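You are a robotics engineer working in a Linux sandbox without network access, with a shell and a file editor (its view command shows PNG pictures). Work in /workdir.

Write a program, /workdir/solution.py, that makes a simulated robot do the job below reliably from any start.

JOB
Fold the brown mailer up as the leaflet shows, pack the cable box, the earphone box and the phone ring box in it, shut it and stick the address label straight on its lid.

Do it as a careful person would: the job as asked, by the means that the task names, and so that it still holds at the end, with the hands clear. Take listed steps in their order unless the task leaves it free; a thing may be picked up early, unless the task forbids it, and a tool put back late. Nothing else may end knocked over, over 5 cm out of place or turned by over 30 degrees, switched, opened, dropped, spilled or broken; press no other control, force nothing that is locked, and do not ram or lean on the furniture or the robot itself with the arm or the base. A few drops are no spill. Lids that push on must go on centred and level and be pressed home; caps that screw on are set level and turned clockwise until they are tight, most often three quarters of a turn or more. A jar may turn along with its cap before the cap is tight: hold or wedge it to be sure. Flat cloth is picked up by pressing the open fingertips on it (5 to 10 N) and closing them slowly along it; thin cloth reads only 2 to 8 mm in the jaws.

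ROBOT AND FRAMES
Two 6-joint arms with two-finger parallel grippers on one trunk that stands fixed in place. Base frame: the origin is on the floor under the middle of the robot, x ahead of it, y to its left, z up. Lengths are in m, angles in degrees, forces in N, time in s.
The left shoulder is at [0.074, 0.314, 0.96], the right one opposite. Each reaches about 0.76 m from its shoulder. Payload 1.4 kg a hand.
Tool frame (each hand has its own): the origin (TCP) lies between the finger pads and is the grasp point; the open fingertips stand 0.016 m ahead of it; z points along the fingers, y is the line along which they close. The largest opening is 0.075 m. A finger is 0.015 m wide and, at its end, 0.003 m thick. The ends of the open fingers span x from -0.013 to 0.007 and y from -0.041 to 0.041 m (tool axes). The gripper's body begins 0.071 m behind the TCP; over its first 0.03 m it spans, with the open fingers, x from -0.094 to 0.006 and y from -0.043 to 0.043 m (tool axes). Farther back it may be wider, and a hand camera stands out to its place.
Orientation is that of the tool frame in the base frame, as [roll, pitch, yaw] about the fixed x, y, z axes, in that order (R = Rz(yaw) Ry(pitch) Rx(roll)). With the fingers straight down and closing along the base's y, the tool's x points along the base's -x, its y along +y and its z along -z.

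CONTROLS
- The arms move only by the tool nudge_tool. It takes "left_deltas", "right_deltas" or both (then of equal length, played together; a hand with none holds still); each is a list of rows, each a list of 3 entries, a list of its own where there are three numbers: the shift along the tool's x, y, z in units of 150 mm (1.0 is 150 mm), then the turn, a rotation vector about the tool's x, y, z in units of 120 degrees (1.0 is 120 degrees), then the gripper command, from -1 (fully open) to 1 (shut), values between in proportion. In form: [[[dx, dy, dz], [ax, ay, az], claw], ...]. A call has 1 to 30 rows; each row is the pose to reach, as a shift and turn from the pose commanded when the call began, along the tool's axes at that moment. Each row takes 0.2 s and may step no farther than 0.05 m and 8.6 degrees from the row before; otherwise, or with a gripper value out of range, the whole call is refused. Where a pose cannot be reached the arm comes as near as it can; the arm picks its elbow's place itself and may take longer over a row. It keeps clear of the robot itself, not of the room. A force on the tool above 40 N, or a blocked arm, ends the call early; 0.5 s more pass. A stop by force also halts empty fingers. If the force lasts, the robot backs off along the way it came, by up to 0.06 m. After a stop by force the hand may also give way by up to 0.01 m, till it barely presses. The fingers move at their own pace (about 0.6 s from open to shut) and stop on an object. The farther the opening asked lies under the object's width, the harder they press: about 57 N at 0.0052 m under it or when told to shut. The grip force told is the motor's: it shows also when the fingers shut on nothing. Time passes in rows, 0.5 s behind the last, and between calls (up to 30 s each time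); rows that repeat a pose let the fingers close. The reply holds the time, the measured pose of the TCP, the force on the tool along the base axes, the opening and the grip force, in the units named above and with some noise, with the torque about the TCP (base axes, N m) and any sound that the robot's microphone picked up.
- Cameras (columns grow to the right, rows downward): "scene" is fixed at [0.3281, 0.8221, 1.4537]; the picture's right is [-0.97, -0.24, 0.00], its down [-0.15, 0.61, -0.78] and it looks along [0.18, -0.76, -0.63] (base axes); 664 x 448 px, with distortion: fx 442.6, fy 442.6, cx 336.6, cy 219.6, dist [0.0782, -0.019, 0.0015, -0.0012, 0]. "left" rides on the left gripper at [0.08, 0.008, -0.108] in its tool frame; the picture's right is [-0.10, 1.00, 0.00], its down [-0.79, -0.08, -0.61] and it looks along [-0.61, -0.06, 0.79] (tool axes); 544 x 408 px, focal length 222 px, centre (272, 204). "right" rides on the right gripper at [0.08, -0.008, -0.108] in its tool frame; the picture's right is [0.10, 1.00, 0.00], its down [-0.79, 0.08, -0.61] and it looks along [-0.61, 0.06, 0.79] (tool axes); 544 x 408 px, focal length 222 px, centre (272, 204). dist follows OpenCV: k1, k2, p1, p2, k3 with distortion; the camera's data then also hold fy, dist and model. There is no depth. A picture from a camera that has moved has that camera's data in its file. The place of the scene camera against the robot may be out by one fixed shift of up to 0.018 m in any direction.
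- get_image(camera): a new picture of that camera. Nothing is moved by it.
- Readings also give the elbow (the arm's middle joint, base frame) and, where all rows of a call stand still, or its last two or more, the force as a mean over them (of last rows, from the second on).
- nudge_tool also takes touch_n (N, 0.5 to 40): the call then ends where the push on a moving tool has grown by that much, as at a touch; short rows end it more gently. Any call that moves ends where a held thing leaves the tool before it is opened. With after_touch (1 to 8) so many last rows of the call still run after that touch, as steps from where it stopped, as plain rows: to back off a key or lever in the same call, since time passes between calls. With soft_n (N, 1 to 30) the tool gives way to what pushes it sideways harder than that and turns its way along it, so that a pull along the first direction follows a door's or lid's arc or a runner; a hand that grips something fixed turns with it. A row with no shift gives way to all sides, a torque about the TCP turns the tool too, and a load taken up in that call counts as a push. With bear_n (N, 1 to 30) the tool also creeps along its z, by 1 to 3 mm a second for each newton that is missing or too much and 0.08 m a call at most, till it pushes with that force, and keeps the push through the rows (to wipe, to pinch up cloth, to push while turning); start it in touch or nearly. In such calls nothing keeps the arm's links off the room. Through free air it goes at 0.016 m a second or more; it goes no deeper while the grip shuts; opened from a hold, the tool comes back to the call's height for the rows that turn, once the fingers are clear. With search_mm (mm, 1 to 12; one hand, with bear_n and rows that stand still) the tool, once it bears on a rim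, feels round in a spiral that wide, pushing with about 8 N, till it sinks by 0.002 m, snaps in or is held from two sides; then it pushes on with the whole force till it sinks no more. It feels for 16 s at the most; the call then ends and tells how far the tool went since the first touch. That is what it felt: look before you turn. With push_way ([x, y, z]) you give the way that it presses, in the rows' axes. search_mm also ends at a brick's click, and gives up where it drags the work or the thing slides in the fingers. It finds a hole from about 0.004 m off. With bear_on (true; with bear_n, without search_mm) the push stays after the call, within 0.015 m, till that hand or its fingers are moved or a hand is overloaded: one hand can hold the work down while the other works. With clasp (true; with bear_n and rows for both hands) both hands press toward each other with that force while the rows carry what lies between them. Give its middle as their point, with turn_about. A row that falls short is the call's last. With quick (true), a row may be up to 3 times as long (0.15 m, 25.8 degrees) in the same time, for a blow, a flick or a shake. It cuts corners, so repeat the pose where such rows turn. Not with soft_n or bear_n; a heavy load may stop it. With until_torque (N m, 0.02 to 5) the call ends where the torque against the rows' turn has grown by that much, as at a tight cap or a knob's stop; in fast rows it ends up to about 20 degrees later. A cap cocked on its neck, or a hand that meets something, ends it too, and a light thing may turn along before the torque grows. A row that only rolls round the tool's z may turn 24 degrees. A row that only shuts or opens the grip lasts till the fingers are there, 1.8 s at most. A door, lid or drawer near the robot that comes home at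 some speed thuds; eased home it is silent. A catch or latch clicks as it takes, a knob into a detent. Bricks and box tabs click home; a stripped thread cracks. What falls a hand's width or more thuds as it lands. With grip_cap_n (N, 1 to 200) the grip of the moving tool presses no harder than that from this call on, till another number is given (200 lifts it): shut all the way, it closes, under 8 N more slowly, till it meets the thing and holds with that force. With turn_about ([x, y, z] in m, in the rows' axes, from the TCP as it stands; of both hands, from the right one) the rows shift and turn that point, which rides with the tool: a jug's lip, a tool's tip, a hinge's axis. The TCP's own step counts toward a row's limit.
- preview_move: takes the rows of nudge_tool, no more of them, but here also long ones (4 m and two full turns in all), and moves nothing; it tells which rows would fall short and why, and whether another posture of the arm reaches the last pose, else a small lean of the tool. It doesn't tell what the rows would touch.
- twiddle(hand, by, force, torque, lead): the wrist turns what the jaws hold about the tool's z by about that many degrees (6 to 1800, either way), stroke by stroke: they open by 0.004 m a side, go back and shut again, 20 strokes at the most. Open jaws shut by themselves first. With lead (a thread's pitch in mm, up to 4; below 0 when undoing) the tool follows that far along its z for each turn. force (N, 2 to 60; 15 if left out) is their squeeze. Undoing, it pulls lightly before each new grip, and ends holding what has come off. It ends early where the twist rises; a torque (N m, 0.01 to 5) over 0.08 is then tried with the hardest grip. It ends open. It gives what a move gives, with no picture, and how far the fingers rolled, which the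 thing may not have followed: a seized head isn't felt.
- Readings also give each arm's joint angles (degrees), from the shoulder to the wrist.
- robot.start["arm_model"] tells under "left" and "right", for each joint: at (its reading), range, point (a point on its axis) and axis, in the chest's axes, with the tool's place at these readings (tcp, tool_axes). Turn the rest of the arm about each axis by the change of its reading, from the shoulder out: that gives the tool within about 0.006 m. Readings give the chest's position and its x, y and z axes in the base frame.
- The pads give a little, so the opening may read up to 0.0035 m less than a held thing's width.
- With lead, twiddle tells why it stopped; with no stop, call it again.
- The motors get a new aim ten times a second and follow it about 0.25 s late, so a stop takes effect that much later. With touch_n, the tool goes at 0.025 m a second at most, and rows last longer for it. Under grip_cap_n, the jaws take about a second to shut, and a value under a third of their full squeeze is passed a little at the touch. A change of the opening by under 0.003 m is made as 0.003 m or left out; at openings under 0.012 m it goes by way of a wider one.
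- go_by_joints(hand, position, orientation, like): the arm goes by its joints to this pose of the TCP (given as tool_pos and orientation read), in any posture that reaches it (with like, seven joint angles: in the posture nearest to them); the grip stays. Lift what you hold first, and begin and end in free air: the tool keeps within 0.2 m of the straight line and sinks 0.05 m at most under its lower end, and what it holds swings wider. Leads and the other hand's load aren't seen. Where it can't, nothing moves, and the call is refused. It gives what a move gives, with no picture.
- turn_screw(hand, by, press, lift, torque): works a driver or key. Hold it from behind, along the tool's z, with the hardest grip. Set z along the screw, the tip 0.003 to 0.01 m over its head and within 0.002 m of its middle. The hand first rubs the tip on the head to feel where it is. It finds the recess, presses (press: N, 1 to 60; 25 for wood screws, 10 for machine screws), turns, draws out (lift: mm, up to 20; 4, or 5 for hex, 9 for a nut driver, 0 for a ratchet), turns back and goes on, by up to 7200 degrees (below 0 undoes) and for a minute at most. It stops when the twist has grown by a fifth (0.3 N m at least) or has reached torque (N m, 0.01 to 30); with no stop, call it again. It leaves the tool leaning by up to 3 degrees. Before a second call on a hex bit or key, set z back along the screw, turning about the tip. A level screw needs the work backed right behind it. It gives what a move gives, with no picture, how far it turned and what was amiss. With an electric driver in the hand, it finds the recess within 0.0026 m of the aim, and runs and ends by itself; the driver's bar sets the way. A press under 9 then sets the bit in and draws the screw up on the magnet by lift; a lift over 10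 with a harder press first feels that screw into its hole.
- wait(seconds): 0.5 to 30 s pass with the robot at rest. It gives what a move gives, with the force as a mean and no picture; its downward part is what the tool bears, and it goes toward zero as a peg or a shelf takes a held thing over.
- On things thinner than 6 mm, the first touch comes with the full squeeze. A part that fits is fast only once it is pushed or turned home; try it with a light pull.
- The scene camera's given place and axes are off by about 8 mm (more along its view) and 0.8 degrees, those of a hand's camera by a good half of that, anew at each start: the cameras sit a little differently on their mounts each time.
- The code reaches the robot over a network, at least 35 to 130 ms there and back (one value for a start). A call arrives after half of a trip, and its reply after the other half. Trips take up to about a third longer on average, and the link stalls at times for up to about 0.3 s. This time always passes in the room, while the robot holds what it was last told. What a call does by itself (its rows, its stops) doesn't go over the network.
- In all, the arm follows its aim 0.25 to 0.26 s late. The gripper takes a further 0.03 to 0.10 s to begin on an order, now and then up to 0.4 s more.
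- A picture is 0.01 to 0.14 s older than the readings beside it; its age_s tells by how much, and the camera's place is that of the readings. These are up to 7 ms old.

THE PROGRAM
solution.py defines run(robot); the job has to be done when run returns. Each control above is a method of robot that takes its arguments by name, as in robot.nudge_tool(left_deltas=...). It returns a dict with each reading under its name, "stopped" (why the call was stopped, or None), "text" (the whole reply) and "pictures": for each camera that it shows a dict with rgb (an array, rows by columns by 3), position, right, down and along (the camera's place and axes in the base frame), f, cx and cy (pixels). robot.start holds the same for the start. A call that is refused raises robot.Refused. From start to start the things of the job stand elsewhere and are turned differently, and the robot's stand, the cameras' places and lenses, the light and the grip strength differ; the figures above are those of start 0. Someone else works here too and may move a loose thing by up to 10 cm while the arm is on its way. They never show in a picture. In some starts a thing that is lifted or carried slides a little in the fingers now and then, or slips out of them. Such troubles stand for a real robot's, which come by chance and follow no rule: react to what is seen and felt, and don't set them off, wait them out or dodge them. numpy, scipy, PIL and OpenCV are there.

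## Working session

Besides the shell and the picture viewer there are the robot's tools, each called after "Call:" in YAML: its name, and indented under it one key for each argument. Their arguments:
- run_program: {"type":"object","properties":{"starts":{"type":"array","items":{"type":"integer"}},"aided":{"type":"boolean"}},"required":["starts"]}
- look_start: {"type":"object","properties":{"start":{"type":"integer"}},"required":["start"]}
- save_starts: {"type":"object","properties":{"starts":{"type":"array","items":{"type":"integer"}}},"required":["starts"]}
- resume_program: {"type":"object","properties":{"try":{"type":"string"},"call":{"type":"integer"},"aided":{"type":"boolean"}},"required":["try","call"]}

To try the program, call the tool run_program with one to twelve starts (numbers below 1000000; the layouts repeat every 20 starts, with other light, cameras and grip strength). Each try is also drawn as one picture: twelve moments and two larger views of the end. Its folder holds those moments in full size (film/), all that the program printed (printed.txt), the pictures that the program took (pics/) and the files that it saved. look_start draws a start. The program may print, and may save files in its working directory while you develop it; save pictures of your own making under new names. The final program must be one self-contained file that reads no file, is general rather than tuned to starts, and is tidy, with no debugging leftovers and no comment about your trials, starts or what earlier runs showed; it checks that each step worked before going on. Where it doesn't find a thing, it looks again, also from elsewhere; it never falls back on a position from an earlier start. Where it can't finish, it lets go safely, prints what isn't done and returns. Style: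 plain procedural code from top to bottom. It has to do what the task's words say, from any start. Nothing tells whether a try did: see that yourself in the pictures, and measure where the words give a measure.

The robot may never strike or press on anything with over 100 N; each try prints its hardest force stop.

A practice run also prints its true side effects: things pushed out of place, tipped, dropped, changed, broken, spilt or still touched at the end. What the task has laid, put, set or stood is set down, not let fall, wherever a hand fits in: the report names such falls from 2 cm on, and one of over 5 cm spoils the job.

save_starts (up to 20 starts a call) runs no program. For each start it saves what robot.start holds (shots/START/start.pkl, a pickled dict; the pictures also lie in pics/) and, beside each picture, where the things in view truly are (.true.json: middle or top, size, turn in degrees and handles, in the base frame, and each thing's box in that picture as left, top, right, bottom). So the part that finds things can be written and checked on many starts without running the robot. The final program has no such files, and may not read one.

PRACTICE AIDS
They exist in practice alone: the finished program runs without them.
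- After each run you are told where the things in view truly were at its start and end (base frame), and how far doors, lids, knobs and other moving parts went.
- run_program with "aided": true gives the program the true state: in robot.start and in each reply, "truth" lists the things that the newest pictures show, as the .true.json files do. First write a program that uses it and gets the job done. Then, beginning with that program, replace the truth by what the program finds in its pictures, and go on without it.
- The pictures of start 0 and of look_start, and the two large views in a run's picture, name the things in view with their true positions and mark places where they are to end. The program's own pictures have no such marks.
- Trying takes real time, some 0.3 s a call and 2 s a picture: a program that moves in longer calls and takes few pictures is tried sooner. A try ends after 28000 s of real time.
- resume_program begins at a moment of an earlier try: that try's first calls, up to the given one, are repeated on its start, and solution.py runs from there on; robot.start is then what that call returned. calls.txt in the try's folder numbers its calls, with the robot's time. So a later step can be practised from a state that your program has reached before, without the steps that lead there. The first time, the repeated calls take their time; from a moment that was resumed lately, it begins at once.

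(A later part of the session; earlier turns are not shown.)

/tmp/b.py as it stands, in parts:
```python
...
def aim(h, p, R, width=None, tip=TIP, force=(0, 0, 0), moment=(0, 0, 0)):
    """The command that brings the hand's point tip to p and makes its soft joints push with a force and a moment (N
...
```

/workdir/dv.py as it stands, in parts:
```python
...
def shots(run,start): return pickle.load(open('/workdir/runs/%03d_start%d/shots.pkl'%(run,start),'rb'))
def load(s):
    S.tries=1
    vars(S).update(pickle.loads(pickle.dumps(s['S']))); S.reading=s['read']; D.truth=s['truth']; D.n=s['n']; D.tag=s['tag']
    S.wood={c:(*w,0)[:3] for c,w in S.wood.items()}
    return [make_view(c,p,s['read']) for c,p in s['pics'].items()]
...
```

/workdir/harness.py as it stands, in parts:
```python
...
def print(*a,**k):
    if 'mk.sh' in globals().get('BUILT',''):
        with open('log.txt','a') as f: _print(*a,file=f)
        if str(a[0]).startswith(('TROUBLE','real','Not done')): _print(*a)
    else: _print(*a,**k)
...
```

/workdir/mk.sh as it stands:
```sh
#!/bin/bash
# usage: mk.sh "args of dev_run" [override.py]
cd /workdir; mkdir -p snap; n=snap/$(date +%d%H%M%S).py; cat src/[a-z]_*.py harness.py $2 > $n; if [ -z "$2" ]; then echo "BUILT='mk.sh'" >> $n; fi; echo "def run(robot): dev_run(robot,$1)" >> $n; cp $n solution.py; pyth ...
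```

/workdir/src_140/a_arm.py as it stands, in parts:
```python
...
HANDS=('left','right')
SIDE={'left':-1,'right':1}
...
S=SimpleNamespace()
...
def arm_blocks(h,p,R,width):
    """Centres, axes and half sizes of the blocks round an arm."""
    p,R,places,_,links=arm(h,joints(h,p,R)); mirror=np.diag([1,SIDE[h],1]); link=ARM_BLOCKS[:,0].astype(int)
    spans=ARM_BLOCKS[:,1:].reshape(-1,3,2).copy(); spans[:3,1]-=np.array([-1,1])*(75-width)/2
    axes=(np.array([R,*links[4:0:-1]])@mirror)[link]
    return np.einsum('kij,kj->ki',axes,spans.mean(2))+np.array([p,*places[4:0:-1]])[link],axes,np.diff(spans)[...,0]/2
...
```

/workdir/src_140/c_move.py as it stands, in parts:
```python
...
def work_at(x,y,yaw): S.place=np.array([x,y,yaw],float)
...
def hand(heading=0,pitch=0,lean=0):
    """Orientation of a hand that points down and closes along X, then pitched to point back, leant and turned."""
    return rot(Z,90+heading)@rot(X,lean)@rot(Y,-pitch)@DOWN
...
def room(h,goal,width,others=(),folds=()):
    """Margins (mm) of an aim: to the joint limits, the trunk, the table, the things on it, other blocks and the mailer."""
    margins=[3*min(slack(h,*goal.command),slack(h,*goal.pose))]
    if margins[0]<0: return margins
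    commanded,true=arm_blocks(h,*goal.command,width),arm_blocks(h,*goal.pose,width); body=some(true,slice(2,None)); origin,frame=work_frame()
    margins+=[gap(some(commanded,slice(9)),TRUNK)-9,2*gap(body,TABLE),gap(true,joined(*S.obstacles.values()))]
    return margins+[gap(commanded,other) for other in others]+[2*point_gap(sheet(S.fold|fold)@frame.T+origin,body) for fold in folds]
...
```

```bash
cd /workdir && cat src/a_arm.py; ls; ls tries 2>/dev/null | tail -20
```

```text
"""Fold the brown mailer, pack three boxes in it, shut it and stick the address label on its lid.

Lengths are in mm, angles in degrees and forces in N. Hand poses are given in a work frame that stands on
the table under the thing in hand. For the mailer its X points right and its Y to the back wall.
"""
import itertools
import re
from types import SimpleNamespace
import cv2
import numpy as np
from scipy.ndimage import gaussian_filter1d, map_coordinates
from scipy.optimize import least_squares
from scipy.spatial.transform import Rotation
X,Y,Z=np.eye(3)
HANDS=('left','right')
SIDE={'left':-1,'right':1}
OTHER={'left':'right','right':'left'}
TABLE_TOP=750.
"# Everything that is known about the robot and the scene."
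S=SimpleNamespace()
class Trouble(Exception):
    """A step did not work."""
"## Arms"
JOINT_AXES=np.array([Z,Y,Y,Y,-Z,X])
JOINT_POINTS=np.array([(60,0,919),(80,0,960),(80,0,1224),(325,0,1284),(399,0,1284),(434,0,1284.)])
JOINT_ZERO=np.array([0,0,90,0,90,0.])
JOINT_LOW=np.array([-148,-88,2,-88,2,-118.])
JOINT_HIGH=np.array([173,118,175,88,178,118.])
"# N mm per radian."
JOINT_STIFFNESS=np.array([80,80,80,10,10,10.])*1000
DOWN=np.diag([-1.,1,-1])
"# Points of the hand: between the fingertips and between the pads."
TIP=np.array([0,0,16.])
PAD=np.array([0,0,4.])
def unit(v): return v/(np.linalg.norm(v,axis=-1,keepdims=True)+1e-12)
def rot(axis,degrees):
    """Rotation matrix for a turn about a unit axis."""
    x,y,z=axis; k=np.array([[0,-z,y],[z,0,-x],[-y,x,0.]]); t=np.radians(degrees)
    return np.eye(3)+np.sin(t)*k+(1-np.cos(t))*k@k
def arm(h,q):
    """Pose of the tool at joint angles q, with each joint's place, axis and link orientation."""
    s=SIDE[h]; R,t=np.eye(3),-300.*s*Y; places,axes,links=[],[],[]
    for i,(axis,point) in enumerate(zip(JOINT_AXES,JOINT_POINTS)):
        axis=axis*(s if i in(0,4,5) else 1); places.append(R@point+t); axes.append(R@axis)
        R=R@rot(axis,q[i]-JOINT_ZERO[i]); t=places[-1]-R@point; links.append(R)
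    return R@[565.3,0,1240]+t,R@np.array([Z,Y,-X]),np.array(places),np.array(axes),links
def joints(h,p,R):
    """Joint angles, elbow up, for a pose of the tool, or None where it is too far."""
    s=SIDE[h]; z=R[:,2]; wrist=p-44*R[:,0]-166.3*z-[60,-300*s,960]
    turn=np.arctan2(wrist[1],wrist[0]); out=np.array([np.cos(turn),np.sin(turn),0]); across=np.array([-out[1],out[0],0])
    link=unit(z-across*(z@across)); wrist=wrist-74*link; r,height=wrist@out-20,wrist[2]
    upper,fore,far=264,np.hypot(245,60),np.hypot(r,height)
    if far>=upper+fore: return None
    q2=np.pi/2-np.arctan2(height,r)-np.arccos(np.clip((upper**2+far**2-fore**2)/(2*upper*far),-1,1))
    slope=np.arctan2(60,245)-np.arctan2(height-upper*np.cos(q2),r-upper*np.sin(q2))
    q4=(np.arctan2(-link[2],link@out)-slope+np.pi)%(2*np.pi)-np.pi
    x=np.cross(across,link); q6=s*np.arctan2(R[:,0]@np.cross(z,x),R[:,0]@x)
    return np.degrees([s*turn,q2,slope-q2+np.pi/2,q4,np.pi/2-s*np.arcsin(np.clip(z@across,-1,1)),q6])
def slack(h,p,R):
    """How far the joints are from their limits at this pose, and the elbow from being straight."""
    q=joints(h,p,R)
    return -99 if q is None else min(*(q-JOINT_LOW),*(JOINT_HIGH-q),(q[2]-13.8)**2/150)
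def read_pose(h,reading): return 1000*np.array(reading[h+'_tool_pos']),Rotation.from_euler('xyz',reading[h+'_orientation'],degrees=True).as_matrix()
"## Shapes"
"# Blocks round the right arm as (link, x from, x to, y from, y to, z from, z to); the first three follow the opening."
ARM_BLOCKS=np.array([(0,-15,8,-42,42,-10,16),(0,-50,8,-52,52,-40,-10),(0,-92,8,-62,62,-72,-48),(0,-96,8,-44,44,-103,-70),(0,-74,-14,-28,28,-190,-100),(0,62,100,-28,12,-140,-88),(0,0,70,-16,6,-125,-105),(1,-28,45,-26,26,-26,26),(2,-25,103,-28,28,-25,88),(3,0,280,-38,40,25,95),(4,-40,40,-42,42,0,300)],float)
"# A finger's sections as (z, x of its sloping side, thickness); its straight side is at x = 6.5."
FINGER_SECTIONS=np.array([(-70,-80,24),(-53,-62,22),(-43,-53,18.5),(-33,-44,14.5),(-24,-36,10.5),(-15.5,-29,7),(-8,-23,5.2),(-1,-16.8,4.3),(5,-11.4,3.6),(10,-6.9,3.3),(13,-1.5,3.2),(16,1,3.2)])
def finger_points():
    """Points spread over the finger on the side of +y, with the jaws shut."""
    points=[]
    for z in np.arange(16,-70,-2.5):
        x0,thick=[np.interp(z,FINGER_SECTIONS[:,0],c) for c in FINGER_SECTIONS.T[1:]]
        for x in np.linspace(x0,6.5,int((6.5-x0)/4)+2): points+=[(x,0,z),(x,thick*(.35+.65*(x-x0)/(6.5-x0)),z)]
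    return np.array(points)
FINGER=finger_points()
def arm_blocks(h,p,R,width):
    """Centres, axes and half sizes of the blocks round an arm."""
    p,R,places,_,links=arm(h,joints(h,p,R)); mirror=np.diag([1,SIDE[h],1]); link=ARM_BLOCKS[:,0].astype(int)
    spans=ARM_BLOCKS[:,1:].reshape(-1,3,2).copy(); spans[:3,1]-=np.array([-1,1])*(75-width)/2
    axes=(np.array([R,*links[4:0:-1]])@mirror)[link]
    return np.einsum('kij,kj->ki',axes,spans.mean(2))+np.array([p,*places[4:0:-1]])[link],axes,np.diff(spans)[...,0]/2
def blocks(*spans,origin=(0,0,0),R=np.eye(3)):
    """Blocks from their spans along the axes of a frame."""
    spans=np.array(spans,float).reshape(-1,3,2)
    return spans.mean(2)@R.T+origin,np.tile(R,(len(spans),1,1)),np.diff(spans)[...,0]/2
def some(shape,part): return tuple(x[part] for x in shape)
def joined(*shapes): return tuple(np.concatenate(x) for x in zip(*shapes))
def gap(a,b):
    """Least distance between two sets of blocks, by separating axes."""
    A,B=np.broadcast_arrays(a[1].transpose(0,2,1)[:,None],b[1].transpose(0,2,1)[None])
    axes=np.concatenate([A,B,np.cross(A[:,:,:,None],B[:,:,None]).reshape(*A.shape[:2],9,3)],2)
    length=np.linalg.norm(axes,axis=-1,keepdims=True); axes=np.where(length>1e-3,axes/(length+1e-9),axes[:,:,:1])
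    apart=abs(axes@(a[0][:,None]-b[0])[...,None])[...,0]
    return (apart-(abs(axes@a[1][:,None])*a[2][:,None,None]).sum(-1)-(abs(axes@b[1][None])*b[2][None,:,None]).sum(-1)).max(2).min()
TRUNK=blocks((-100,156,-500,500,740,850),(0,135,-365,-235,740,1000),(0,135,235,365,740,1000))
TABLE=blocks((150,1000,-900,900,700,TABLE_TOP))
def mailer_panels():
    """Each panel of the flat mailer: its parent, a point on its hinge, the way it folds up, and its outline."""
    def mirrored(*half): return [*half,*[(-x,y) for x,y in half[::-1]]]
    panels={'base':(None,None,None,mirrored((88.3,-51.5),(88.3,51.5))),'front':('base',(0,-51.5),-X,mirrored((85,-51.5),(85,-109.5))),'back':('base',(0,51.5),X,mirrored((85,51.5),(85,109.3))),'lid':('back',(0,109.3),X,mirrored((77,109.3),(77,209))),'flap':('lid',(0,209),X,mirrored((73.3,209),(72,243),(66,256),(52,261.5)))}
    ear=[(85,108),(105.6,106),(131.3,91.8),(132.5,60.5),(128,54.5),(85,54.5)]
    wing=[(76.8,203),(126,186.6),(126.5,154.5),(112,135),(99,120.5),(86,113),(76.8,111.5)]
    for h,s in SIDE.items():
        for name,parent,hinge,outline in (('back ear','back',85,ear),('front ear','front',85,[(x,-y) for x,y in ear]),('outer','base',88.3,[(88.3,-53.2),(146.4,-53.2),(146.4,53.2),(88.3,53.2)]),('top',h+' outer',146.4,[(146.4,-49),(153.1,-49),(153.1,49),(146.4,49)]),('inner',h+' top',153.1,[(153.1,-49),(208.6,-46.6),(208.6,46.6),(153.1,49)]),('wing','lid',76.8,wing)):
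            panels[h+' '+name]=(parent,(hinge*s,0),-s*Y,[(x*s,y) for x,y in outline])
    return panels
PANELS=mailer_panels()
HINGES=list(PANELS)[1:]
def panel_frames(fold):
    """Place of each panel at the given hinge angles; the base may also rock backward, roll to a side or be up."""
    rock,roll=rot(-X,fold.get('rock',0)),rot(Y,fold.get('roll',0))
    back,side=np.array([0,51.5,1.5]),np.array([88.3*np.sign(fold.get('roll',0)),0,1.5])
    frames={'base':(roll@rock,roll@(back-rock@back-side)+side+fold.get('up',0)*Z)}
    for name in HINGES:
        parent,point,axis,_=PANELS[name]; turn,point=rot(axis,fold.get(name,0)),np.array([*point,1.5]); R,t=frames[parent]
        frames[name]=(R@turn,R@(point-turn@point)+t)
    return frames
def sides_of(outline):
    """Outward normals and offsets of a convex outline's sides."""
    corners=np.array(outline,float); normals=unit((np.roll(corners,-1,0)-corners)[:,::-1]*[1,-1])
    normals*=np.sign(((corners-corners.mean(0))*normals).sum(1))[:,None]
    return normals,(corners*normals).sum(1)
def outside(points,name):
    """How far points, in a panel's own frame, lie outside its outline."""
    normals,offsets=sides_of(PANELS[name][3])
    return (points[...,:2]@normals.T-offsets).max(-1)
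def panel_points(name):
    corners=np.array(PANELS[name][3])
    grid=np.stack(np.meshgrid(*[np.linspace(a,b,int((b-a)/14)+2) for a,b in zip(corners.min(0),corners.max(0))]),-1).reshape(-1,2)
    points=np.vstack([grid[outside(grid,name)<.1],corners,(corners+np.roll(corners,1,0))/2])
    return np.c_[points,np.full(len(points),1.5)]
PANEL_POINTS={name:panel_points(name) for name in PANELS}
def sheet(fold):
    """Points spread over the whole mailer."""
    return np.vstack([PANEL_POINTS[name]@R.T+t for name,(R,t) in panel_frames(fold).items()])
def point_gap(points,shape):
    """Least distance, along their axes, from blocks to points."""
    return (abs((points-shape[0][:,None])@shape[1])-shape[2][:,None]).max(2).min()
__pycache__
bound.pkl
box.py
build.py
c1.py
c2.py
c3.py
c4.py
c5.py
cal.py
cal_10.json
cal_7.json
chk.py
chk2.py
d1.py
d2.py
d3.py
d4.py
d5.py
d6.py
dev.py
dr.sh
dry.py
ds.py
dv.py
e1.py
e2.py
e3.py
e4.py
e5.py
e6.py
e7.py
ed.py
err.pkl
f1.py
f2.py
f3.py
f4.py
f5.py
f6.py
f7.py
final.py
fit0.py
g1.py
g2.py
g3.py
g4.py
g5.py
geo.py
geo0.py
h1.py
h2.py
h3.py
harness.py
k1.py
k10.py
k11.py
k12.py
k13.py
k14.py
k15.py
k16.py
k16a.log
k17.py
k18.py
k19.py
k2.py
k20.py
k21.py
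k22.py
k23.py
k24.py
k25.py
k26.py
k27.py
k28.py
k3.py
k30.py
k31.py
k32.py
k33.py
k34.py
k35.py
k36.py
k37.py
k38.py
k39.py
k4.py
k5.py
k6.py
k7.py
k8.py
k9.py
kin.py
last.py
lay.py
lib.py
m1.py
m10.pkl
m2.py
m3.py
mk.sh
mkst.py
mont.py
mx.sh
new.pkl
obst.pkl
old.pkl
p1.py
pics
probe.py
pv.py
r1.txt
r2.txt
rect.py
reh.py
rr.sh
runs
shots
sm.sh
snap
solution.py
solution_dev.py
sph.npy
src
src_093
src_101
src_103
src_112
src_113
src_123
src_127
src_134
src_139
src_140
st
start0
steps.py
steps_old.py
t.py
t1.py
t2.py
t3.pkl
t3.py
t4.pkl
t4.py
t5.pkl
t5.py
t6.py
t7.py
t8.py
tex.npy
un.py
v
x0.py
x1.py
x2.py
x3.py
x4.py
x5.py
```

```bash
cd /workdir && ls runs | tail -20; ls runs/*140*804* runs/140* 2>/dev/null | head -30; cat harness.py | head -120; cat dv.py
```

```text
139_start714
139_start715
139_start717
139_start718
140_start701
140_start800
140_start801
140_start802
140_start804
140_start807
140_start809
140_start811
140_start813
140_start816
140_start818
140_start819
141_start718
141_start804
142_start804
143_start804
runs/140_start701:
calls.txt
film
film.png
pics
printed.txt
solution.py

runs/140_start800:
calls.txt
film
film.png
pics
printed.txt
solution.py

runs/140_start801:
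calls.txt
film
film.png
pics
printed.txt
solution.py

runs/140_start802:
calls.txt
film
film.png
pics
printed.txt
# development hooks: truth comparison, saving of state and pictures
import glob,pickle,os,sys,time,traceback
np.set_printoptions(precision=1,suppress=True,linewidth=200)
D=SimpleNamespace(n=0,truth={},shots=[],step=0,key=None,tag='')
TRUE={'front wall':'front','back wall':'back','lid':'lid','tuck flap':'flap'}
for _h in HANDS:
    for _a,_b in(('front ear','front ear'),('back ear','back ear'),('outer wall','outer'),('wall top','top'),('inner wall','inner'),('lid wing','wing')): TRUE[_h+' '+_a]=_h+' '+_b
_print=print
def print(*a,**k):
    if 'mk.sh' in globals().get('BUILT',''):
        with open('log.txt','a') as f: _print(*a,file=f)
        if str(a[0]).startswith(('TROUBLE','real','Not done')): _print(*a)
    else: _print(*a,**k)
def short(n): return n if ' ' not in n else ''.join(w[0] for w in n.split())
def dbg(*a): pass
def audit(*a): pass
def note(name,r):
    D.n+=1
    if name in('nudge_tool','wait'):
        f=sys._getframe(2)
        while f.f_code.co_name in('go','move','rest','settle','_rest'): f=f.f_back
        T=getattr(D,'trace',None)
        if T is None: T=D.trace=open('trace.txt','w',1)
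        try: _print(D.n,'%s:%d'%(f.f_code.co_name,f.f_lineno),*['%s %s F%s w%.1f'%(h[0],where(h)[0].round().astype(int),(np.array(r[h+'_ft_force'])@work_frame()[1]).round().astype(int),opening(h)) for h in HANDS],file=T)
        except Exception: pass
    if r.get('heard'): print('   heard',r['heard'])
    if r.get('stopped'): print('   stop',r['stopped'][:70])
    new={TRUE.get(t['name'][13:],t['name']):dict(t,t=D.n) for t in r.get('truth',[])}; D.truth.update(new)
    if 'brown mailer' in new and new['brown mailer']['tilt']<2:
        b=new['brown mailer']
        for n,kids,e in(('back',('lid','left back ear','right back ear'),Y),('front',('left front ear','right front ear'),-Y),('left outer',('left top',),-X),('right outer',('right top',),X)):
            k=next((k for k in kids if k in new),None)
            if n not in new and k:
                p=(np.array(new[k]['pivot'])-b['centre'])@rot(Z,b['yaw'])*1000; D.truth[n]=dict(t=D.n,now=(np.degrees(np.arctan2(p[2],p@e-(51.5 if e[1] else 88.3)))+90)%360-90)
def state(): return pickle.loads(pickle.dumps({k:v for k,v in vars(S).items() if k not in('robot','clues','reading')}))
def keep(views):
    f=sys._getframe(2); chain=[]
    while f and f.f_code.co_name not in('run','attempt') and len(chain)<3: chain.append(f.f_code.co_name); f=f.f_back
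    D.tag='<'.join(chain)
    D.shots.append(dict(tag=D.tag,n=D.n,pics={v.camera:v.picture for v in views},read={k:v for k,v in S.reading.items() if k not in('pictures','truth','text')},truth=dict(D.truth),S=state(),args={k:v for k,v in sys._getframe(2).f_locals.items() if k in('expected','others')}))
def true_place(T):
    b=T['brown mailer']; pose=np.r_[np.array(b['centre'][:2])*1000,b['yaw']]
    if b['tilt']>30: pose[:2]+=(rot(Z,b['yaw'])@Y)[:2]*51.5*(np.cos(np.radians(b['tilt']))-1)
    return pose,b['tilt']
def verdict(result,T,n):
    out=['%d/%d'%(result.found,result.missed)]; fold=dict(zip(FOLDS,result.x[3:]))
    if 'brown mailer' not in T: return out+[result.x[:3].round(),*['%s=%.0f'%(short(k),v) for k,v in fold.items() if abs(v)>8]]
    pose,tilt=true_place(T); out+=[pose.round().astype(int),'e',(result.x[:3]-pose).round().astype(int)]
    if tilt>1: out.append('tilt=%.0f(%+.0f)'%(tilt,fold['rock']-tilt))
    for k in HINGES:
        if k in T and T[k]['t']>n-4:
            d=fold[k]-T[k]['now']; old=D.__dict__.setdefault('shown',{})
            o=old.get(k,(0,0))
            if abs(d-o[1])>(12 if k[-3:] in('top','ner') else 5) or abs(T[k]['now']-o[0])>5: out.append('%s=%.0f(%+.0f)'%(short(k),T[k]['now'],d)); old[k]=T[k]['now'],d
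    return out
def judge(result,views):
    v=verdict(result,D.truth,D.n); key=np.r_[v[1],v[3]] if len(v)>3 and isinstance(v[2],str) and v[2]=='e' else None; last=getattr(D,'last',None)
    if key is None or last is None or len(v)>4 or abs(key-last).max()>4 or not result.good or result.missed>.15*result.found: print(' ',len(D.shots)-1,D.tag[5:].split('<')[0],*v,'' if result.good else 'BAD'); D.last=key
def judge_thing(name,result):
    t=D.truth.get({'label':'address label','mailer':'brown mailer'}.get(name,name)); x=result.x[:3]
    e=x-[t['centre'][0]*1000,t['centre'][1]*1000,t['yaw']] if t else 0*x; e[2]=(e[2]+90)%180-90
    print(' ',len(D.shots)-1,name,'%d/%d'%(result.found,result.missed),result.x[:6].round().astype(int),*(['e',e.round().astype(int),'z %.0f'%(t['centre'][2]*1000-758),'tilt',t['tilt']] if t else []),'' if result.good else 'BAD')
def judge_held(name,result): print(' ',len(D.shots)-1,'held',name,'%d/%d'%(result.found,result.missed),result.x)
def peek(tag=''):
    views=pictures('scene'); T=D.truth
    if 'brown mailer' in T:
        pose,tilt=true_place(T); print('   peek',len(D.shots)-1,tag,pose.round().astype(int),'z%.0f tilt %.0f'%(T['brown mailer']['centre'][2]*1000,tilt),*['%s=%.0f'%(short(k),T[k]['now']) for k in HINGES if k in T and T[k]['t']==D.n and abs(T[k]['now']-S.fold[k])>11])
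_rest=rest
def rest(t):
    _rest(t)
    if t>=4 and 'brown mailer' in D.truth: peek(sys._getframe(1).f_code.co_name)
def snag(e): print('   snag',['%s:%d'%(f.name,f.lineno) for f in traceback.extract_tb(e.__traceback__)][1:5]); peek('snag')
def checkpoint(k,name):
    call('wait',seconds=.5); D.step=k; print('== %d %s call %d t %.0f'%(k,name,D.n,S.reading['clock']))
    pickle.dump((state(),D.n,k,D.truth),open('/workdir/st/n_%.2f_%.0f_%.0f.pkl'%(S.reading['clock'],*1000*np.array(S.reading['chest position'][:2])),'wb'))
def restore(robot):
    begin(robot); note('start',robot.start); D.n=0
    if robot.start['clock']<.4: return 0
    def off(f): 
        a=pickle.load(open(f,'rb'))[0]['aims']
        return sum(np.linalg.norm(a[h].pose[0]-read_pose(h,robot.start)[0]) for h in HANDS)
    fs=[f for f in glob.glob('/workdir/st/n_*.pkl') if abs(float(f.split('_')[1])-robot.start['clock'])<.26]
    f=min(fs,key=lambda f:abs(float(f.split('_')[1])-robot.start['clock'])*100+off(f)); st,D.n,k,D.truth=pickle.load(open(f,'rb')); vars(S).update(st); S.stirred=dict(S.stirred) if isinstance(S.stirred,dict) else {}; print('resumed',f)
    return k
def dev_run(robot,last=99,retry=False):
    first=restore(robot); t0=time.time(); last=last if last>=0 else first-last-1
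    try:
        for k,(step,*a) in enumerate(STEPS):
            if first<=k<=last: checkpoint(k,' '.join([step.__name__,*a])); attempt(step,*a) if retry else step(*a)
        checkpoint(min(last+1,len(STEPS)),'end')
    except Trouble as e: print('TROUBLE',D.step,e,[f.name for f in traceback.extract_tb(e.__traceback__)][1:5]); pictures(*CAMERAS); give_up()
    finally: pickle.dump(D.shots,open('shots.pkl','wb')); print('real %.0f s, began %s'%(time.time()-t0,time.strftime('%H:%M:%S',time.gmtime(t0))))
import sys,glob,pickle,json,time,os
for _f in sorted(glob.glob('/workdir/src/[a-z]_*.py'))+['/workdir/harness.py']: exec(compile(open(_f).read(),_f,'exec'))
def shots(run,start): return pickle.load(open('/workdir/runs/%03d_start%d/shots.pkl'%(run,start),'rb'))
def load(s):
    S.tries=1
    vars(S).update(pickle.loads(pickle.dumps(s['S']))); S.reading=s['read']; D.truth=s['truth']; D.n=s['n']; D.tag=s['tag']
    S.wood={c:(*w,0)[:3] for c,w in S.wood.items()}
    return [make_view(c,p,s['read']) for c,p in s['pics'].items()]
def bgr(p): return (255*(p['rgb'][...,::-1]/255.)**.7).astype(np.uint8).copy()
def overlay(views,scale=1,masks=None):
    clues,found,d=S.clues; i=0; out=[]
    for v,c in zip(views,clues):
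        im=cv2.resize(bgr(v.picture) if masks is None else cv2.cvtColor(((masks(v)+1)*100).astype(np.uint8),8),None,fx=2,fy=2)
        for k in range(len(c.seen)):
            p=(c.centre[k]+d[i]*c.normal[k]+.5)*2-.5; e=c.normal[k][::-1]*[1,-1]*4
            cv2.line(im,tuple(((p-e)*16).astype(int)),tuple(((p+e)*16).astype(int)),((0,255,0) if c.outline[k] else (255,255,0)) if found[i] else ((0,0,255) if c.outline[k] else (255,0,255)),1,cv2.LINE_AA,4); i+=1
        if v.camera=='scene' and len(c.seen): im=cv2.resize(cv2.getRectSubPix(im,(544,408),tuple(2*c.centre.mean(0))),None,fx=2,fy=2)
        out.append(cv2.resize(im,(int(544*scale),int(408*scale)),interpolation=cv2.INTER_AREA))
    return out
def save(I,n=3):
    while len(I)%n and len(I)>n: I.append(I[0]*0)
    cv2.imwrite('/workdir/v/a.png',np.vstack([np.hstack(I[i:i+n]) for i in range(0,len(I),n)]))
def replay(s):
    """repeat a saved look"""
    global pictures
    views=load(s); old=pictures; pictures=lambda *c:views
    try: look(s['args'].get('expected',{}),*s['args'].get('others',()))
    except Trouble as e: print(e)
    pictures=old
    return views
```

```bash
cd /workdir && cat runs/140_start804/printed.txt | cut -c1-260; grep -n "" runs/140_start804/calls.txt | sed -n '1,5p'; wc -l runs/140_start804/calls.txt; grep -n -i "stop\|reach" runs/140_start804/calls.txt | cut -c1-200 | head -20; cat runs/142_start804/log.txt | head -40; cat runs/143_start804/log.txt | head -40
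```

```text
push_flap, try 1: a move was stopped: stopped in row 12 (left hand): the force on the tool passed its limit at 40 N (the readings are from after the stop); the commanded pose is now the measured one.
push_flap, try 2: a move was stopped: out of reach.
push_flap, try 3: a move was stopped: out of reach.
push_flap, try 4: a move was stopped: out of reach.
push_flap, try 5: a move was stopped: out of reach.
Not done: push flap, fold back, fold front, press walls, fold ears left, crease side left, roll side left, fold ears right, crease side right, roll side right, ready box, pack cable box, pack earphone box, pack phone ring box, ready lid, fold flap, fold wing r
1:1 0.1 s preview_move
2:2 1.2 s nudge_tool
3:3 2.1 s go_by_joints
4:4 3.0 s go_by_joints
5:5 3.1 s preview_move
246 runs/140_start804/calls.txtcat: runs/142_start804/log.txt: No such file or directory
cat: runs/143_start804/log.txt: No such file or directory
```

```bash
cd /workdir && cat src/d_look.py
```

```text
"## Looking"
MAILER=solid([panel[3] for panel in PANELS.values()],3)
FOLDS=['rock','roll','up']+HINGES
def pictures(*cameras):
    views=[make_view(camera,call('get_image',camera=camera)['pictures'][camera],S.reading) for camera in cameras]
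    dbg(keep(views))
    return views
def mailer_points(): origin,frame=work_frame(); return sheet(S.fold)@frame.T+origin
def mailer_frames(x):
    turn=rot(Z,x[2]); R,t=map(np.array,zip(*panel_frames(dict(zip(FOLDS,x[3:]))).values()))
    return turn@R,t@turn.T+[*x[:2],TABLE_TOP]
def screened(views):
    """The views, with the mailer's standing panels noted as hiding what lies behind them."""
    for view in views: view.screen=moved_planes(MAILER.planes,*mailer_frames(np.r_[S.place,[S.fold[name] for name in FOLDS]]))[1:]
    return views
def fit_mailer(views,place,fold,moved=(),shift=6,reaches=(14,8,5)):
    """Fit the mailer from a guess; the hinges that were just moved are the least sure."""
    doubt=[shift,shift,shift/2]+[9 if name in moved else 2.5 if name in HINGES else .6 for name in FOLDS]
    return fit_thing(views,card_mask,MAILER,mailer_frames,np.r_[place,[fold.get(name,0) for name in FOLDS]],doubt,reaches,True)
def search_mailer(views,fold,xs,ys,yaws):
    points=sheet(fold)
    return search(views,[(card_mask,points[::len(points)//110],1)],xs,ys,yaws)
def look(expected={},*others,lost=False):
    """Measure the mailer's place and folds, which are expected to be as given, or else as in one of the others.

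    Where that does not fit, or a step was broken off, the hinges that were worked on are tried at all angles.
    """
    views=pictures(*CAMERAS); S.stirred|=expected; S.worked|=set(S.stirred)
    folds=[S.fold,*(S.guesses or[S.fold|S.stirred])] if lost else[S.fold|expected|other for other in({},*others)]
    if not lost: S.guesses=folds
    def likeliest(guesses,*loose):
        results=[fit_mailer(views,place,fold,S.stirred if lost else expected,*loose) for place,fold in guesses]
        return max(results,key=lambda result:result.evidence+4*(result is results[0]))
    def varied(result,name,angles):
        place,fold=result.x[:3],dict(zip(FOLDS,result.x[3:]))
        return likeliest([(place,fold)]+[(place,fold|{name:angle}) for angle in angles])
    result=likeliest([(S.place,fold) for fold in folds])
    if lost or not result.good:
        x,y,yaw=S.place; guesses=[(search_mailer(views,fold,around(x,120,12),around(y,120,12),around(yaw,42,7)),fold) for fold in folds]
        result=likeliest([(S.place,folds[0])]+guesses,12,(24,14,8,5))
        for name in FOLDS:
            if name in S.worked and(lost or not result.good): result=varied(result,name,range(-45*(name[-3:]=='ear'),121,15))
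        for name in('back','lid','front'):
            if not result.good: result=varied(result,name,result.x[3+FOLDS.index(name)]+np.array([-24,-12,12,24]))
    dbg(judge(result,views))
    require(passable(result),'the mailer was not seen clearly')
    adopt(result); work_at(*result.x[:3]); S.fold=dict(zip(FOLDS,result.x[3:]))|{'roll':0,'up':0}|S.locked
    S.stirred,S.guesses={},[]
    if S.fold['rock']<8: S.fold['rock']=0
    for h in S.grips: note_grip(h,S.grips[h][0])
def locate(name,h,finder):
    """Look for a thing from one place after another."""
    for x,y,turn in((270,330,30),(300,360,-10),(330,220,-30),(350,440,30),(330,120,0)):
        go(h,in_base(h,(x,-y*SIDE[h],984),rot(Z,turn*SIDE[h])@DOWN),step=45); result=finder(pictures(h,'scene'))
        dbg(judge_thing(name,result))
        if result.good: return result
    raise Trouble('the %s was not found'%name)
def find_blank(views): return fit_mailer(views,search_mailer(views,{},range(200,520,12),range(-170,180,12),around(-90,60,6)),{},(),12,(24,14,8,5))
def find_block(views,mask_of,size,foot,xs,ys,yaws,*known):
    """Search a part of the table for a block of one colour, and measure its x, y, yaw and height above the table."""
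    length,width,height=size; top=foot+height
    guess=search(views,[(mask_of,patch(length,width,top),1),(mask_of,border(length+26,width+26,top),-.7)],xs,ys,yaws)
    guesses=[np.r_[guess+[0,0,turn],foot] for turn in(0,90) if turn==0 or np.ptp(yaws)>90]+list(known)
    return max((fit_thing(views,mask_of,block_shape(*size),standing,guess,[8,8,10,1.5],(22,14,10,6,4)) for guess in guesses),key=lambda result:result.evidence)
def find_leaning(views,mask_of,size,near,*known):
    """Measure a block that may lean, stand on edge or lie on another, from the space that its colour fills in all views."""
    corner=np.r_[near-88,TABLE_TOP]; cells=corner+4*np.mgrid[:45,:45,:28].reshape(3,-1).T; filled=np.zeros(len(cells))
    for view in views:
        pose=camera_pose(view); filled+=sample(unhidden(view,mask_of(view)),project(view.picture,pose,cells)+1)*(first_hit(pose[0],cells,view.screen)>1)
    shape=block_shape(*size); points=.9*(shape.pieces[::2,0]-size[2]/2*Z); shifts=np.array(list(itertools.product(range(-42,43,7),range(-42,43,7),(4,21,60)))); guesses=list(known)
    for tilts in[(0,0),*[(tilt,0) for tilt in(20,40,60,90)],*[(0,tilt) for tilt in(25,50,90)]]:
        turns=np.array([tilted(size,(0,0,yaw,0,*tilts))[0][0] for yaw in range(0,360,12)]); middles=shifts+[88,88,abs(turns[0,2])@size/2]
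        at=(middles[:,None,None]+points@turns.transpose(0,2,1))/4; scores=map_coordinates(filled.reshape(45,45,28),np.moveaxis(at,-1,0),order=1).sum(2)
        i,k=np.unravel_index(scores.argmax(),scores.shape); guesses.append(np.r_[middles[i,:2]+corner[:2],12*k,middles[i,2]-size[2]/2,tilts])
    return max((fit_thing(views,mask_of,shape,lambda x:tilted(size,x),guess,[6,6,8,4,8,8],(18,12,7,4)) for guess in guesses),key=lambda result:result.evidence)
def held_block(h,views,mask_of,size,middle,axes):
    """Measure how a block sits in a hand now, from its middle and its axes in the tool frame as it was taken."""
    p,R=true_pose(h); poses=[camera_pose(view) for view in views]
    def moved(x): return middle+[x[0],0,x[1]],rot(Y,x[2])@axes
    def place(x):
        centre,turn=moved(x); turn=R@turn
        return turn[None],(p+R@centre-turn[:,2]*size[2]/2)[None],poses
    result=fit(views,[mask_of(view) for view in views],block_shape(*size),place,np.zeros(3),np.diag([4.,3,5])**2,(24,14,8) if views[0].camera==h else(8,5,4))
    dbg(judge_held('',result))
    return moved(result.x*(result.found>=6))
def find_label(views): return find_block(views,label_mask,LABEL,74,range(280,620,9),range(-560,-180,9),around(-90,30,15))
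def find_tray(views):
    guess=search(views,[(slate_mask,border(230,130,8),1),(slate_mask,border(285,185,8),-1)],range(220,660,14),range(130,560,14),range(0,180,10))
    return fit_thing(views,slate_mask,block_shape(250,150,14),standing,np.r_[guess,0],[12,12,8,.5],(18,10,6))
def leaning(x):
    """The frame of the leaflet at x, y and yaw."""
    return (rot(Z,x[2])@rot(X,60))[None],np.array([[x[0],x[1],TABLE_TOP]])
def find_leaflet(views):
    inside,beyond=[(border(420+grow,297+grow,0,8)+148*Y)@rot(X,60).T for grow in(-30,40)]
    guess=search(views,[(paper_mask,inside,1),(paper_mask,beyond,-1)],range(480,820,14),range(-260,260,14),around(-90,18,6))
    result=fit_thing(views,paper_mask,solid([[(-210,0),(210,0),(210,297),(-210,297)]],2,20),leaning,guess,[15,15,5],(18,10,6))
    result.good=result.found>max(25,1.5*result.missed/S.tries)
    return result
```

```bash
cd /workdir && cat runs/142_start804/printed.txt | cut -c1-220 | head -30; cat runs/143_start804/printed.txt | cut -c1-220 | head -40; ls runs/143_start804 runs/143_start804/pics | head -40; sed -n '150,246p' runs/140_start804/calls.txt | awk '{printf "%s ", $0; if (NR%6==0) print ""}'
```

```text
clock: 88.1
left_tool_pos: [0.274, 0.0185, 0.7712]
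left_orientation: [-178.1, 35.6, 86.0]
left_ft_force: [0.8, -0.6, 0.1]
left_moment: [-0.05, -0.04, 0.01]
left_gripper_width: 0.0559
left_finger_force: 0.0
left_joint angles: [44.6, 24.8, 0.0, 131.3, 0.3, 62.4, -44.1]
left_elbow: [0.153, 0.208, 1.1999]
right_tool_pos: [0.3531, -0.1228, 0.9394]
right_orientation: [127.7, 3.3, 169.1]
right_ft_force: [0.3, -0.5, -0.3]
right_moment: [0.04, 0.01, 0.0]
right_gripper_width: 0.0
right_finger_force: 40.5
right_joint angles: [7.6, 6.7, 0.0, 123.3, 25.0, 42.4, 28.1]
right_elbow: [0.11, -0.2931, 1.222]
right joints allow a turn about the tool's z of: [90.0, -150.0]
chest position: [-0.0001, 0.0, 0.96]
chest axes: [[1.0, 0.0, 0.0], [0.0, 1.0, 0.0001], [0.0, -0.0001, 1.0]]
stops so far: 1, the hardest at 40 N
stopped in row 12 (left hand): the force on the tool passed its limit at 40 N (the readings are from after the stop); the commanded pose is now the measured one
[0.2724, 0.0219, 0.7698] [-0.9, -0.5, 1.1] [0.3527, -0.1226, 0.9395] [0.3, -1.2, -0.2] None
[0.2724, 0.022, 0.7697] [0.4, 0.0, 0.5] [0.3528, -0.1226, 0.9395] [-1.3, -0.6, -0.4] None
[0.2724, 0.0221, 0.7696] [-0.2, 0.1, 0.9] [0.3528, -0.1226, 0.9395] [-0.1, -0.3, -0.2] None
clock: 84.6
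left_tool_pos: [0.2692, 0.0307, 0.7634]
left_orientation: [-177.3, 32.5, 86.2]
left_ft_force: [0.7, -1.5, 23.4]
left_moment: [-0.11, 0.08, 0.14]
left_gripper_width: 0.0559
left_finger_force: 0.0
left_joint angles: [44.6, 25.4, 0.0, 131.6, 2.6, 64.1, -45.2]
left_elbow: [0.155, 0.206, 1.1989]
right_tool_pos: [0.4866, -0.1473, 0.7746]
right_orientation: [125.1, 10.7, 158.2]
right_ft_force: [-1.0, -3.3, 1.7]
right_moment: [0.04, 0.02, 0.03]
right_gripper_width: 0.0
right_finger_force: 40.5
right_joint angles: [2.4, 46.3, 0.0, 112.6, -16.4, 45.4, 34.5]
right_elbow: [0.271, -0.2911, 1.142]
right joints allow a turn about the tool's z of: [80.0, -160.0]
chest position: [-0.0003, -0.0001, 0.96]
chest axes: [[1.0, 0.0, 0.0003], [0.0, 1.0, 0.0001], [-0.0003, -0.0001, 1.0]]
[0.2692, 0.0307, 0.7634] [-0.4, -1.2, 24.7] [0.4867, -0.1472, 0.7748] [-1.3, -3.1, 2.1] None
[0.2692, 0.0307, 0.7634] [0.6, -0.6, 24.2] [0.4868, -0.1471, 0.7748] [-0.8, -3.8, 2.3] None
[0.2692, 0.0307, 0.7634] [-0.8, -0.6, 24.5] [0.4869, -0.1471, 0.7748] [-1.0, -2.3, 1.0] None
runs/143_start804:
calls.txt
film
film.png
pics
printed.txt
solution.py

runs/143_start804/pics:
123_scene.json
123_scene.png
124_left.json
124_left.png
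125_right.json
125_right.png
150 124.5 s nudge_tool 151 124.6 s preview_move 152 126.1 s nudge_tool 153 127.0 s go_by_joints 154 128.0 s go_by_joints 155 128.0 s preview_move 
156 128.8 s nudge_tool 157 128.8 s get_image 158 128.9 s get_image 159 129.0 s get_image 160 139.1 s preview_move 161 139.9 s nudge_tool 
162 140.1 s preview_move 163 142.2 s nudge_tool 164 142.3 s get_image 165 142.3 s get_image 166 142.4 s get_image 167 142.7 s preview_move 
168 142.7 s preview_move 169 142.8 s preview_move 170 142.8 s preview_move 171 143.8 s nudge_tool 172 143.8 s preview_move 173 143.9 s preview_move 
174 143.9 s preview_move 175 144.0 s preview_move 176 146.3 s nudge_tool 177 146.5 s preview_move 178 146.6 s preview_move 179 146.6 s preview_move 
180 149.8 s nudge_tool 181 149.9 s preview_move 182 152.6 s nudge_tool 183 152.7 s preview_move 184 156.1 s nudge_tool 185 156.1 s preview_move 
186 157.5 s nudge_tool 187 158.4 s go_by_joints 188 159.4 s go_by_joints 189 159.4 s preview_move 190 160.2 s nudge_tool 191 160.2 s get_image 
192 160.3 s get_image 193 160.3 s get_image 194 170.6 s preview_move 195 171.3 s nudge_tool 196 171.5 s preview_move 197 173.8 s nudge_tool 
198 173.9 s get_image 199 173.9 s get_image 200 174.0 s get_image 201 174.3 s preview_move 202 175.3 s nudge_tool 203 175.3 s preview_move 
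204 175.4 s preview_move 205 176.8 s nudge_tool 206 176.9 s preview_move 207 176.9 s preview_move 208 180.1 s nudge_tool 209 180.2 s preview_move 
210 183.3 s nudge_tool 211 183.4 s preview_move 212 184.9 s nudge_tool 213 185.8 s go_by_joints 214 186.8 s go_by_joints 215 186.8 s preview_move 
216 187.6 s nudge_tool 217 187.7 s get_image 218 187.7 s get_image 219 187.8 s get_image 220 198.3 s preview_move 221 199.1 s nudge_tool 
222 199.3 s preview_move 223 201.6 s nudge_tool 224 201.7 s get_image 225 201.7 s get_image 226 201.8 s get_image 227 202.1 s preview_move 
228 203.1 s nudge_tool 229 203.1 s preview_move 230 203.2 s preview_move 231 205.3 s nudge_tool 232 205.5 s preview_move 233 205.6 s preview_move 
234 205.6 s preview_move 235 205.6 s preview_move 236 206.6 s nudge_tool 237 206.7 s preview_move 238 209.7 s nudge_tool 239 209.8 s preview_move 
240 213.1 s nudge_tool 241 213.2 s preview_move 242 214.7 s nudge_tool 243 215.6 s go_by_joints 244 216.6 s go_by_joints 245 216.7 s preview_move 
246 217.4 s nudge_tool 
```

```bash
cd /workdir && cat > k40.py <<'E'
from dv import *
load(shots(141,804)[15])
print(S.place,S.flat_place)
S.fold['back']=25
def table(start,goal,spots,heads=(20,45,70,95),pitches=(10,20,30)):
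    out=[]
    for (x,y,z),heading,pitch in itertools.product(spots,heads,pitches):
        found=[];hi=[]
        try:
            for place in(goal,start):
                work_at(*place); aims={h:aim(h,(x*s,y,z),hand(heading*s,pitch),force=-8*Z) for h,s in SIDE.items()}
                found+=room('left',aims['left'],0,[],[{}])+room('right',aims['right'],0,[arm_blocks('left',*aims['left'].pose,0)],[{}])
            for h,s in SIDE.items(): hi+=room(h,aim(h,(x*s,y,z+87),hand(heading*s,pitch)),0)[:2]
        except Trouble: continue
        out.append((min(found)+.02*np.minimum(found,40).sum(),(x,y),heading,pitch,np.round(found).astype(int),np.round(hi).astype(int)))
    out.sort(key=lambda o:-o[0])
    for o in out[:4]: print(*o)
for y in(-80,-50):
    table(np.array([244,y,-122.]),S.flat_place,[(100,10,3)])
    print()
    table(np.array([244,y,-122.]),S.flat_place,[(100,10,3),(70,30,3),(130,35,3),(180,30,3),(60,35,3)],(0,20,45,70,95),(0,10,20,30))
    print()
E
python3 k40.py
```

```text
[283.3 -50.7 -99.8] [ 285.  -50. -100.]
9.170388487920277 (100, 10) 70 30 [126  74  86  23  78  53   0  86 110  92  76 166  79  86  34  78  -2] [166 117  42 -62]
-4.597819883104339 (100, 10) 20 10 [185  27 129  73  87 112 -15 129 166  42  88 156  49 129  90  87  60 -20 129 126  51  88] [124  67  93  18]
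-7.380415307086089 (100, 10) 45 10 [185  58 129  68  92 112  -2 129 157  24  92 156  83 129  68  92  60 -22 129 164  24  92] [121  92  93   6]
-13.032462067128863 (100, 10) 95 10 [171  75 129  68  97 112  56 129  88  26  97 130  50 129  76  97  60 -29 129 146  38  97] [101  77  93 -16]

12.0667098908864 (100, 10) 0 0 [146  42 134  73  57 138   7 134 147  53  58 109  46 134 119  57  71  -4 134 103  64  58] [ 79  88 101  19]
11.850022245324638 (130, 35) 0 0 [140  71 134  62  43 141  27 134 113 119  46  91  82 134  93  43  63  -5 134  78 127  46] [71 90 94 26]
10.172848193448715 (70, 30) 0 0 [112  57 134 103  46 165  32 134 173  -1  47  78  48 134 151  46  97  -5 134 112   5  47] [ 59  88 124  50]
10.044393603176916 (130, 35) 95 30 [138 112  86  23  79  84  70  86  10 147  77  87 111  86  75  79  -2] [ 87 145  44 -26]

-4.576799579447577 (100, 10) 20 10 [185  27 129  73  87 112 -15 129 166  42  88 181  48 129  68  87  75 -20 129 156  51  88] [131  67 106  17]
-7.051308627639539 (100, 10) 45 10 [185  58 129  68  92 112  -2 129 157  24  92 179  82 129  68  92  75 -22 129 193  25  92] [128  91 106  17]
-9.715236665830103 (100, 10) 70 10 [181  89 129  68 105 112  31 129 110  22 104 171  73 129  68 105  75 -25 129 200  25 104] [119 110 106  -9]
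-12.584339307961544 (100, 10) 95 10 [171  75 129  68  97 112  56 129  88  26  97 122  49 129  68  97  75 -28 129 174  38  97] [107  78 106 -16]

12.25296477074416 (130, 35) 0 0 [140  71 134  62  43 141  27 134 113 119  46 113  81 134  68  43  72  -4 134  94 129  46] [ 81  90 102  25]
11.992784793840222 (100, 10) 0 0 [146  42 134  73  57 138   7 134 147  53  58 133  45 134  92  57  83  -4 134 127  67  58] [ 89  88 112  18]
10.437588864957362 (130, 35) 20 0 [135  79 134  57  43 145  30 134 129  86  46 113 101 134  79  43  80  -6 134 114  83  46] [ 81 105 109  27]
9.940226914353234 (70, 30) 0 0 [112  57 134 103  46 165  32 134 173  -1  47 103  47 134 124  46 109  -5 134 142   8  47] [ 77  88 126  51]
```

```bash
cd /workdir && cat > k41.py <<'E'
from dv import *
load(shots(141,804)[15])
def table(start,goal,spots,heads=(20,45,70,95),pitches=(10,20,30),n=3):
    out=[]
    for (l,r,y,z),heading,pitch in itertools.product(spots,heads,pitches):
        found=[];hi=[]
        try:
            for place in(goal,start):
                work_at(*place); aims={h:aim(h,(x,y,z),hand(heading*SIDE[h],pitch),force=-8*Z) for h,x in zip(HANDS,(l,r))}
                found+=room('left',aims['left'],0,[],[{}])+room('right',aims['right'],0,[arm_blocks('left',*aims['left'].pose,0)],[{}])
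            for h,x in zip(HANDS,(l,r)): hi+=room(h,aim(h,(x,y,z+87),hand(heading*SIDE[h],pitch)),0)[:2]
        except Trouble: continue
        out.append((min(found+hi),(l,r,y),heading,pitch,np.round(found).astype(int),np.round(hi).astype(int)))
    out.sort(key=lambda o:-o[0])
    for o in out[:n]: print(*o)
S.fold['back']=25
for start in((244,-80,-122),(244,-50,-122),(225,-50,-100),(215,-50,-115),(240,-50,-70)):
    print(start)
    table(np.array(start,float),S.flat_place,[(-100,100,10,3)],n=1)
    table(np.array(start,float),S.flat_place,[(-160,40,10,3),(-40,160,10,3)],n=2)
    table(np.array(start,float),S.flat_place,[(-160,40,30,3),(-40,160,30,3),(-100,100,30,3)],(0,20,45,70,95),(0,10,20,30),n=3)
E
python3 k41.py
```

```text
(244, -80, -122)
-19.661089135228345 (-100, 100, 10) 20 10 [185  27 129  73  87 112 -15 129 166  42  88 156  49 129  90  87  60 -20 129 126  51  88] [124  67  93  18]
-9.224697381370959 (-160, 40, 10) 95 10 [155  83 129  46 112 146  66 129 146  31  88 104  79 129  81 112 101  -9 129 157  35  88] [102 103 129  16]
-20.893397146786114 (-160, 40, 10) 20 10 [160  36 129  44  98 146  -5 129 177  47  85 172  78 129  66  98 101 -21 129 177  52  85] [129  93 130  46]
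7.498882315648444 (-160, 40, 30) 95 10 [150 103 129  44 102 157  86 129 143  32  77 102  96 129  85 102 104   7 129 137  34  77] [ 95 110 132  33]
-4.581580626181079 (-100, 100, 30) 0 0 [129  61 134  73  45 150  27 134 143  56  47  88  63 134 122  45  78  -5 134  87  64  47] [ 69  89 107  37]
-5.078966094302352 (-160, 40, 30) 0 0 [150  70 134  42  45 163  36 134 187  58  47 102  93 134  68  45 116  -5 134 138  68  47] [ 76  97 125  62]
(244, -50, -122)
-19.640480994388383 (-100, 100, 10) 20 10 [185  27 129  73  87 112 -15 129 166  42  88 181  48 129  68  87  75 -20 129 156  51  88] [131  67 106  17]
-9.14473956291684 (-160, 40, 10) 95 10 [155  83 129  46 112 146  66 129 146  31  88  93  78 129  60 112 118  -9 129 171  34  88] [ 93 102 145  41]
-21.476357262993645 (-160, 40, 10) 20 10 [160  36 129  44  98 146  -5 129 177  47  85 182  77 129  50  98 118 -21 129 178  51  85] [134  92 136  46]
7.548799745527646 (-160, 40, 30) 95 10 [150 103 129  44 102 157  86 129 143  32  77  92  95 129  62 102 120   8 129 151  34  77] [ 92 111 147  39]
-4.554904496413755 (-100, 100, 30) 0 0 [129  61 134  73  45 150  27 134 143  56  47 112  62 134  94  45  89  -5 134 117  67  47] [ 80  89 117  36]
-5.610068923088164 (-160, 40, 30) 0 0 [150  70 134  42  45 163  36 134 187  58  47 122  92 134  54  45 129  -6 134 168  68  47] [ 85  96 123  62]
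(225, -50, -100)
-3.277431660032903 (-100, 100, 10) 95 10 [171  75 129  68  97 112  56 129  88  26  97 153  17 129  68  97  79  -3 129  90  17  97] [131  59 109  31]
6.956378102759544 (-160, 40, 10) 95 10 [155  83 129  46 112 146  66 129 146  31  88 124  25 129  66 112 115   7 129 145  31  88] [133  68 142  41]
2.2621245972245845 (-160, 40, 10) 95 20 [141  87 121  41  95 121  62 121 122  75  78 109  29 121  46  95  87   2 121 121  76  78] [136  71 116  41]
26.419661721399507 (-160, 40, 30) 95 10 [150 103 129  44 102 157  86 129 143  32  77 137  44 129  63 102 123  26 129 142  31  77] [130  87 146  52]
21.69575662566865 (-160, 40, 30) 95 20 [136 107 121  39  97 131  81 121 118  75  67 122  48 121  46  97  96  22 121 118  75  67] [143  89 124  51]
17.23326442996421 (-160, 40, 30) 95 30 [123 112  86  23  81 109  77  86  95 104  56 112  53  86  23  81  71  17  86  95 106  56] [138  96 100  52]
(215, -50, -115)
-20.54452356786379 (-100, 100, 10) 20 10 [185  27 129  73  87 112 -15 129 166  42  88 166   0 129  82  87  65 -21 129 160  51  88] [139  62  97   1]
-20.514373990950972 (-160, 40, 10) 95 10 [155  83 129  46 112 146  66 129 146  31  88 127  39 129  68 112 106 -21 129 167  35  88] [120  78 134  18]
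-21.05013911486759 (-160, 40, 10) 20 10 [160  36 129  44  98 146  -5 129 177  47  85 148  23 129  59  98 106 -21 129 188  52  85] [144  67 134  25]
-2.653862385602082 (-160, 40, 30) 95 10 [150 103 129  44 102 157  86 129 143  32  77 123  57 129  68 102 109  -3 129 147  34  77] [116  85 137  26]
-4.545999074658226 (-100, 100, 30) 0 0 [129  61 134  73  45 150  27 134 143  56  47 146  20 134 102  45  81  -5 134 122  58  47] [ 94  87 110  19]
-6.081529835027133 (-160, 40, 30) 0 0 [150  70 134  42  45 163  36 134 187  58  47 154  44 134  62  45 120  -6 134 177  67  47] [101  88 125  44]
(240, -50, -70)
-5.466566583823237 (-100, 100, 10) 95 10 [171  75 129  68  97 112  56 129  88  26  97 136  -5 129  68  97 120  38 129 105  33  97] [145  30 123  84]
15.948579559340374 (-40, 160, 10) 95 10 [147  67 129  72  88  85  47 129  36  22 111 184  16 129 100  88  85  59 129  50  31 111] [133  42  85 103]
7.301204274727979 (-40, 160, 10) 95 20 [177  70 121  61  78  71  43 121  36  66  93 147   7 121  91  78  63  69 121  32  61  93] [172  41  63 111]
26.132011216345433 (-40, 160, 30) 95 10 [131  86 129  70  77  97  66 129  26  27 102 184  34 129  86  77  84  77 129  57  31 102] [132  61  84 113]
16.010878273262406 (-40, 160, 30) 95 20 [159  89 121  59  67  84  63 121  16  66  94 150  25 121  78  67  63  88 121  38  61  94] [172  46  63 130]
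15.862142374654141 (-40, 160, 30) 95 30 [181  94  86  44  56  76  61  86  16  92  79 116  16  86  65  56  40  99  86  16  89  79] [141  42  40 136]
```

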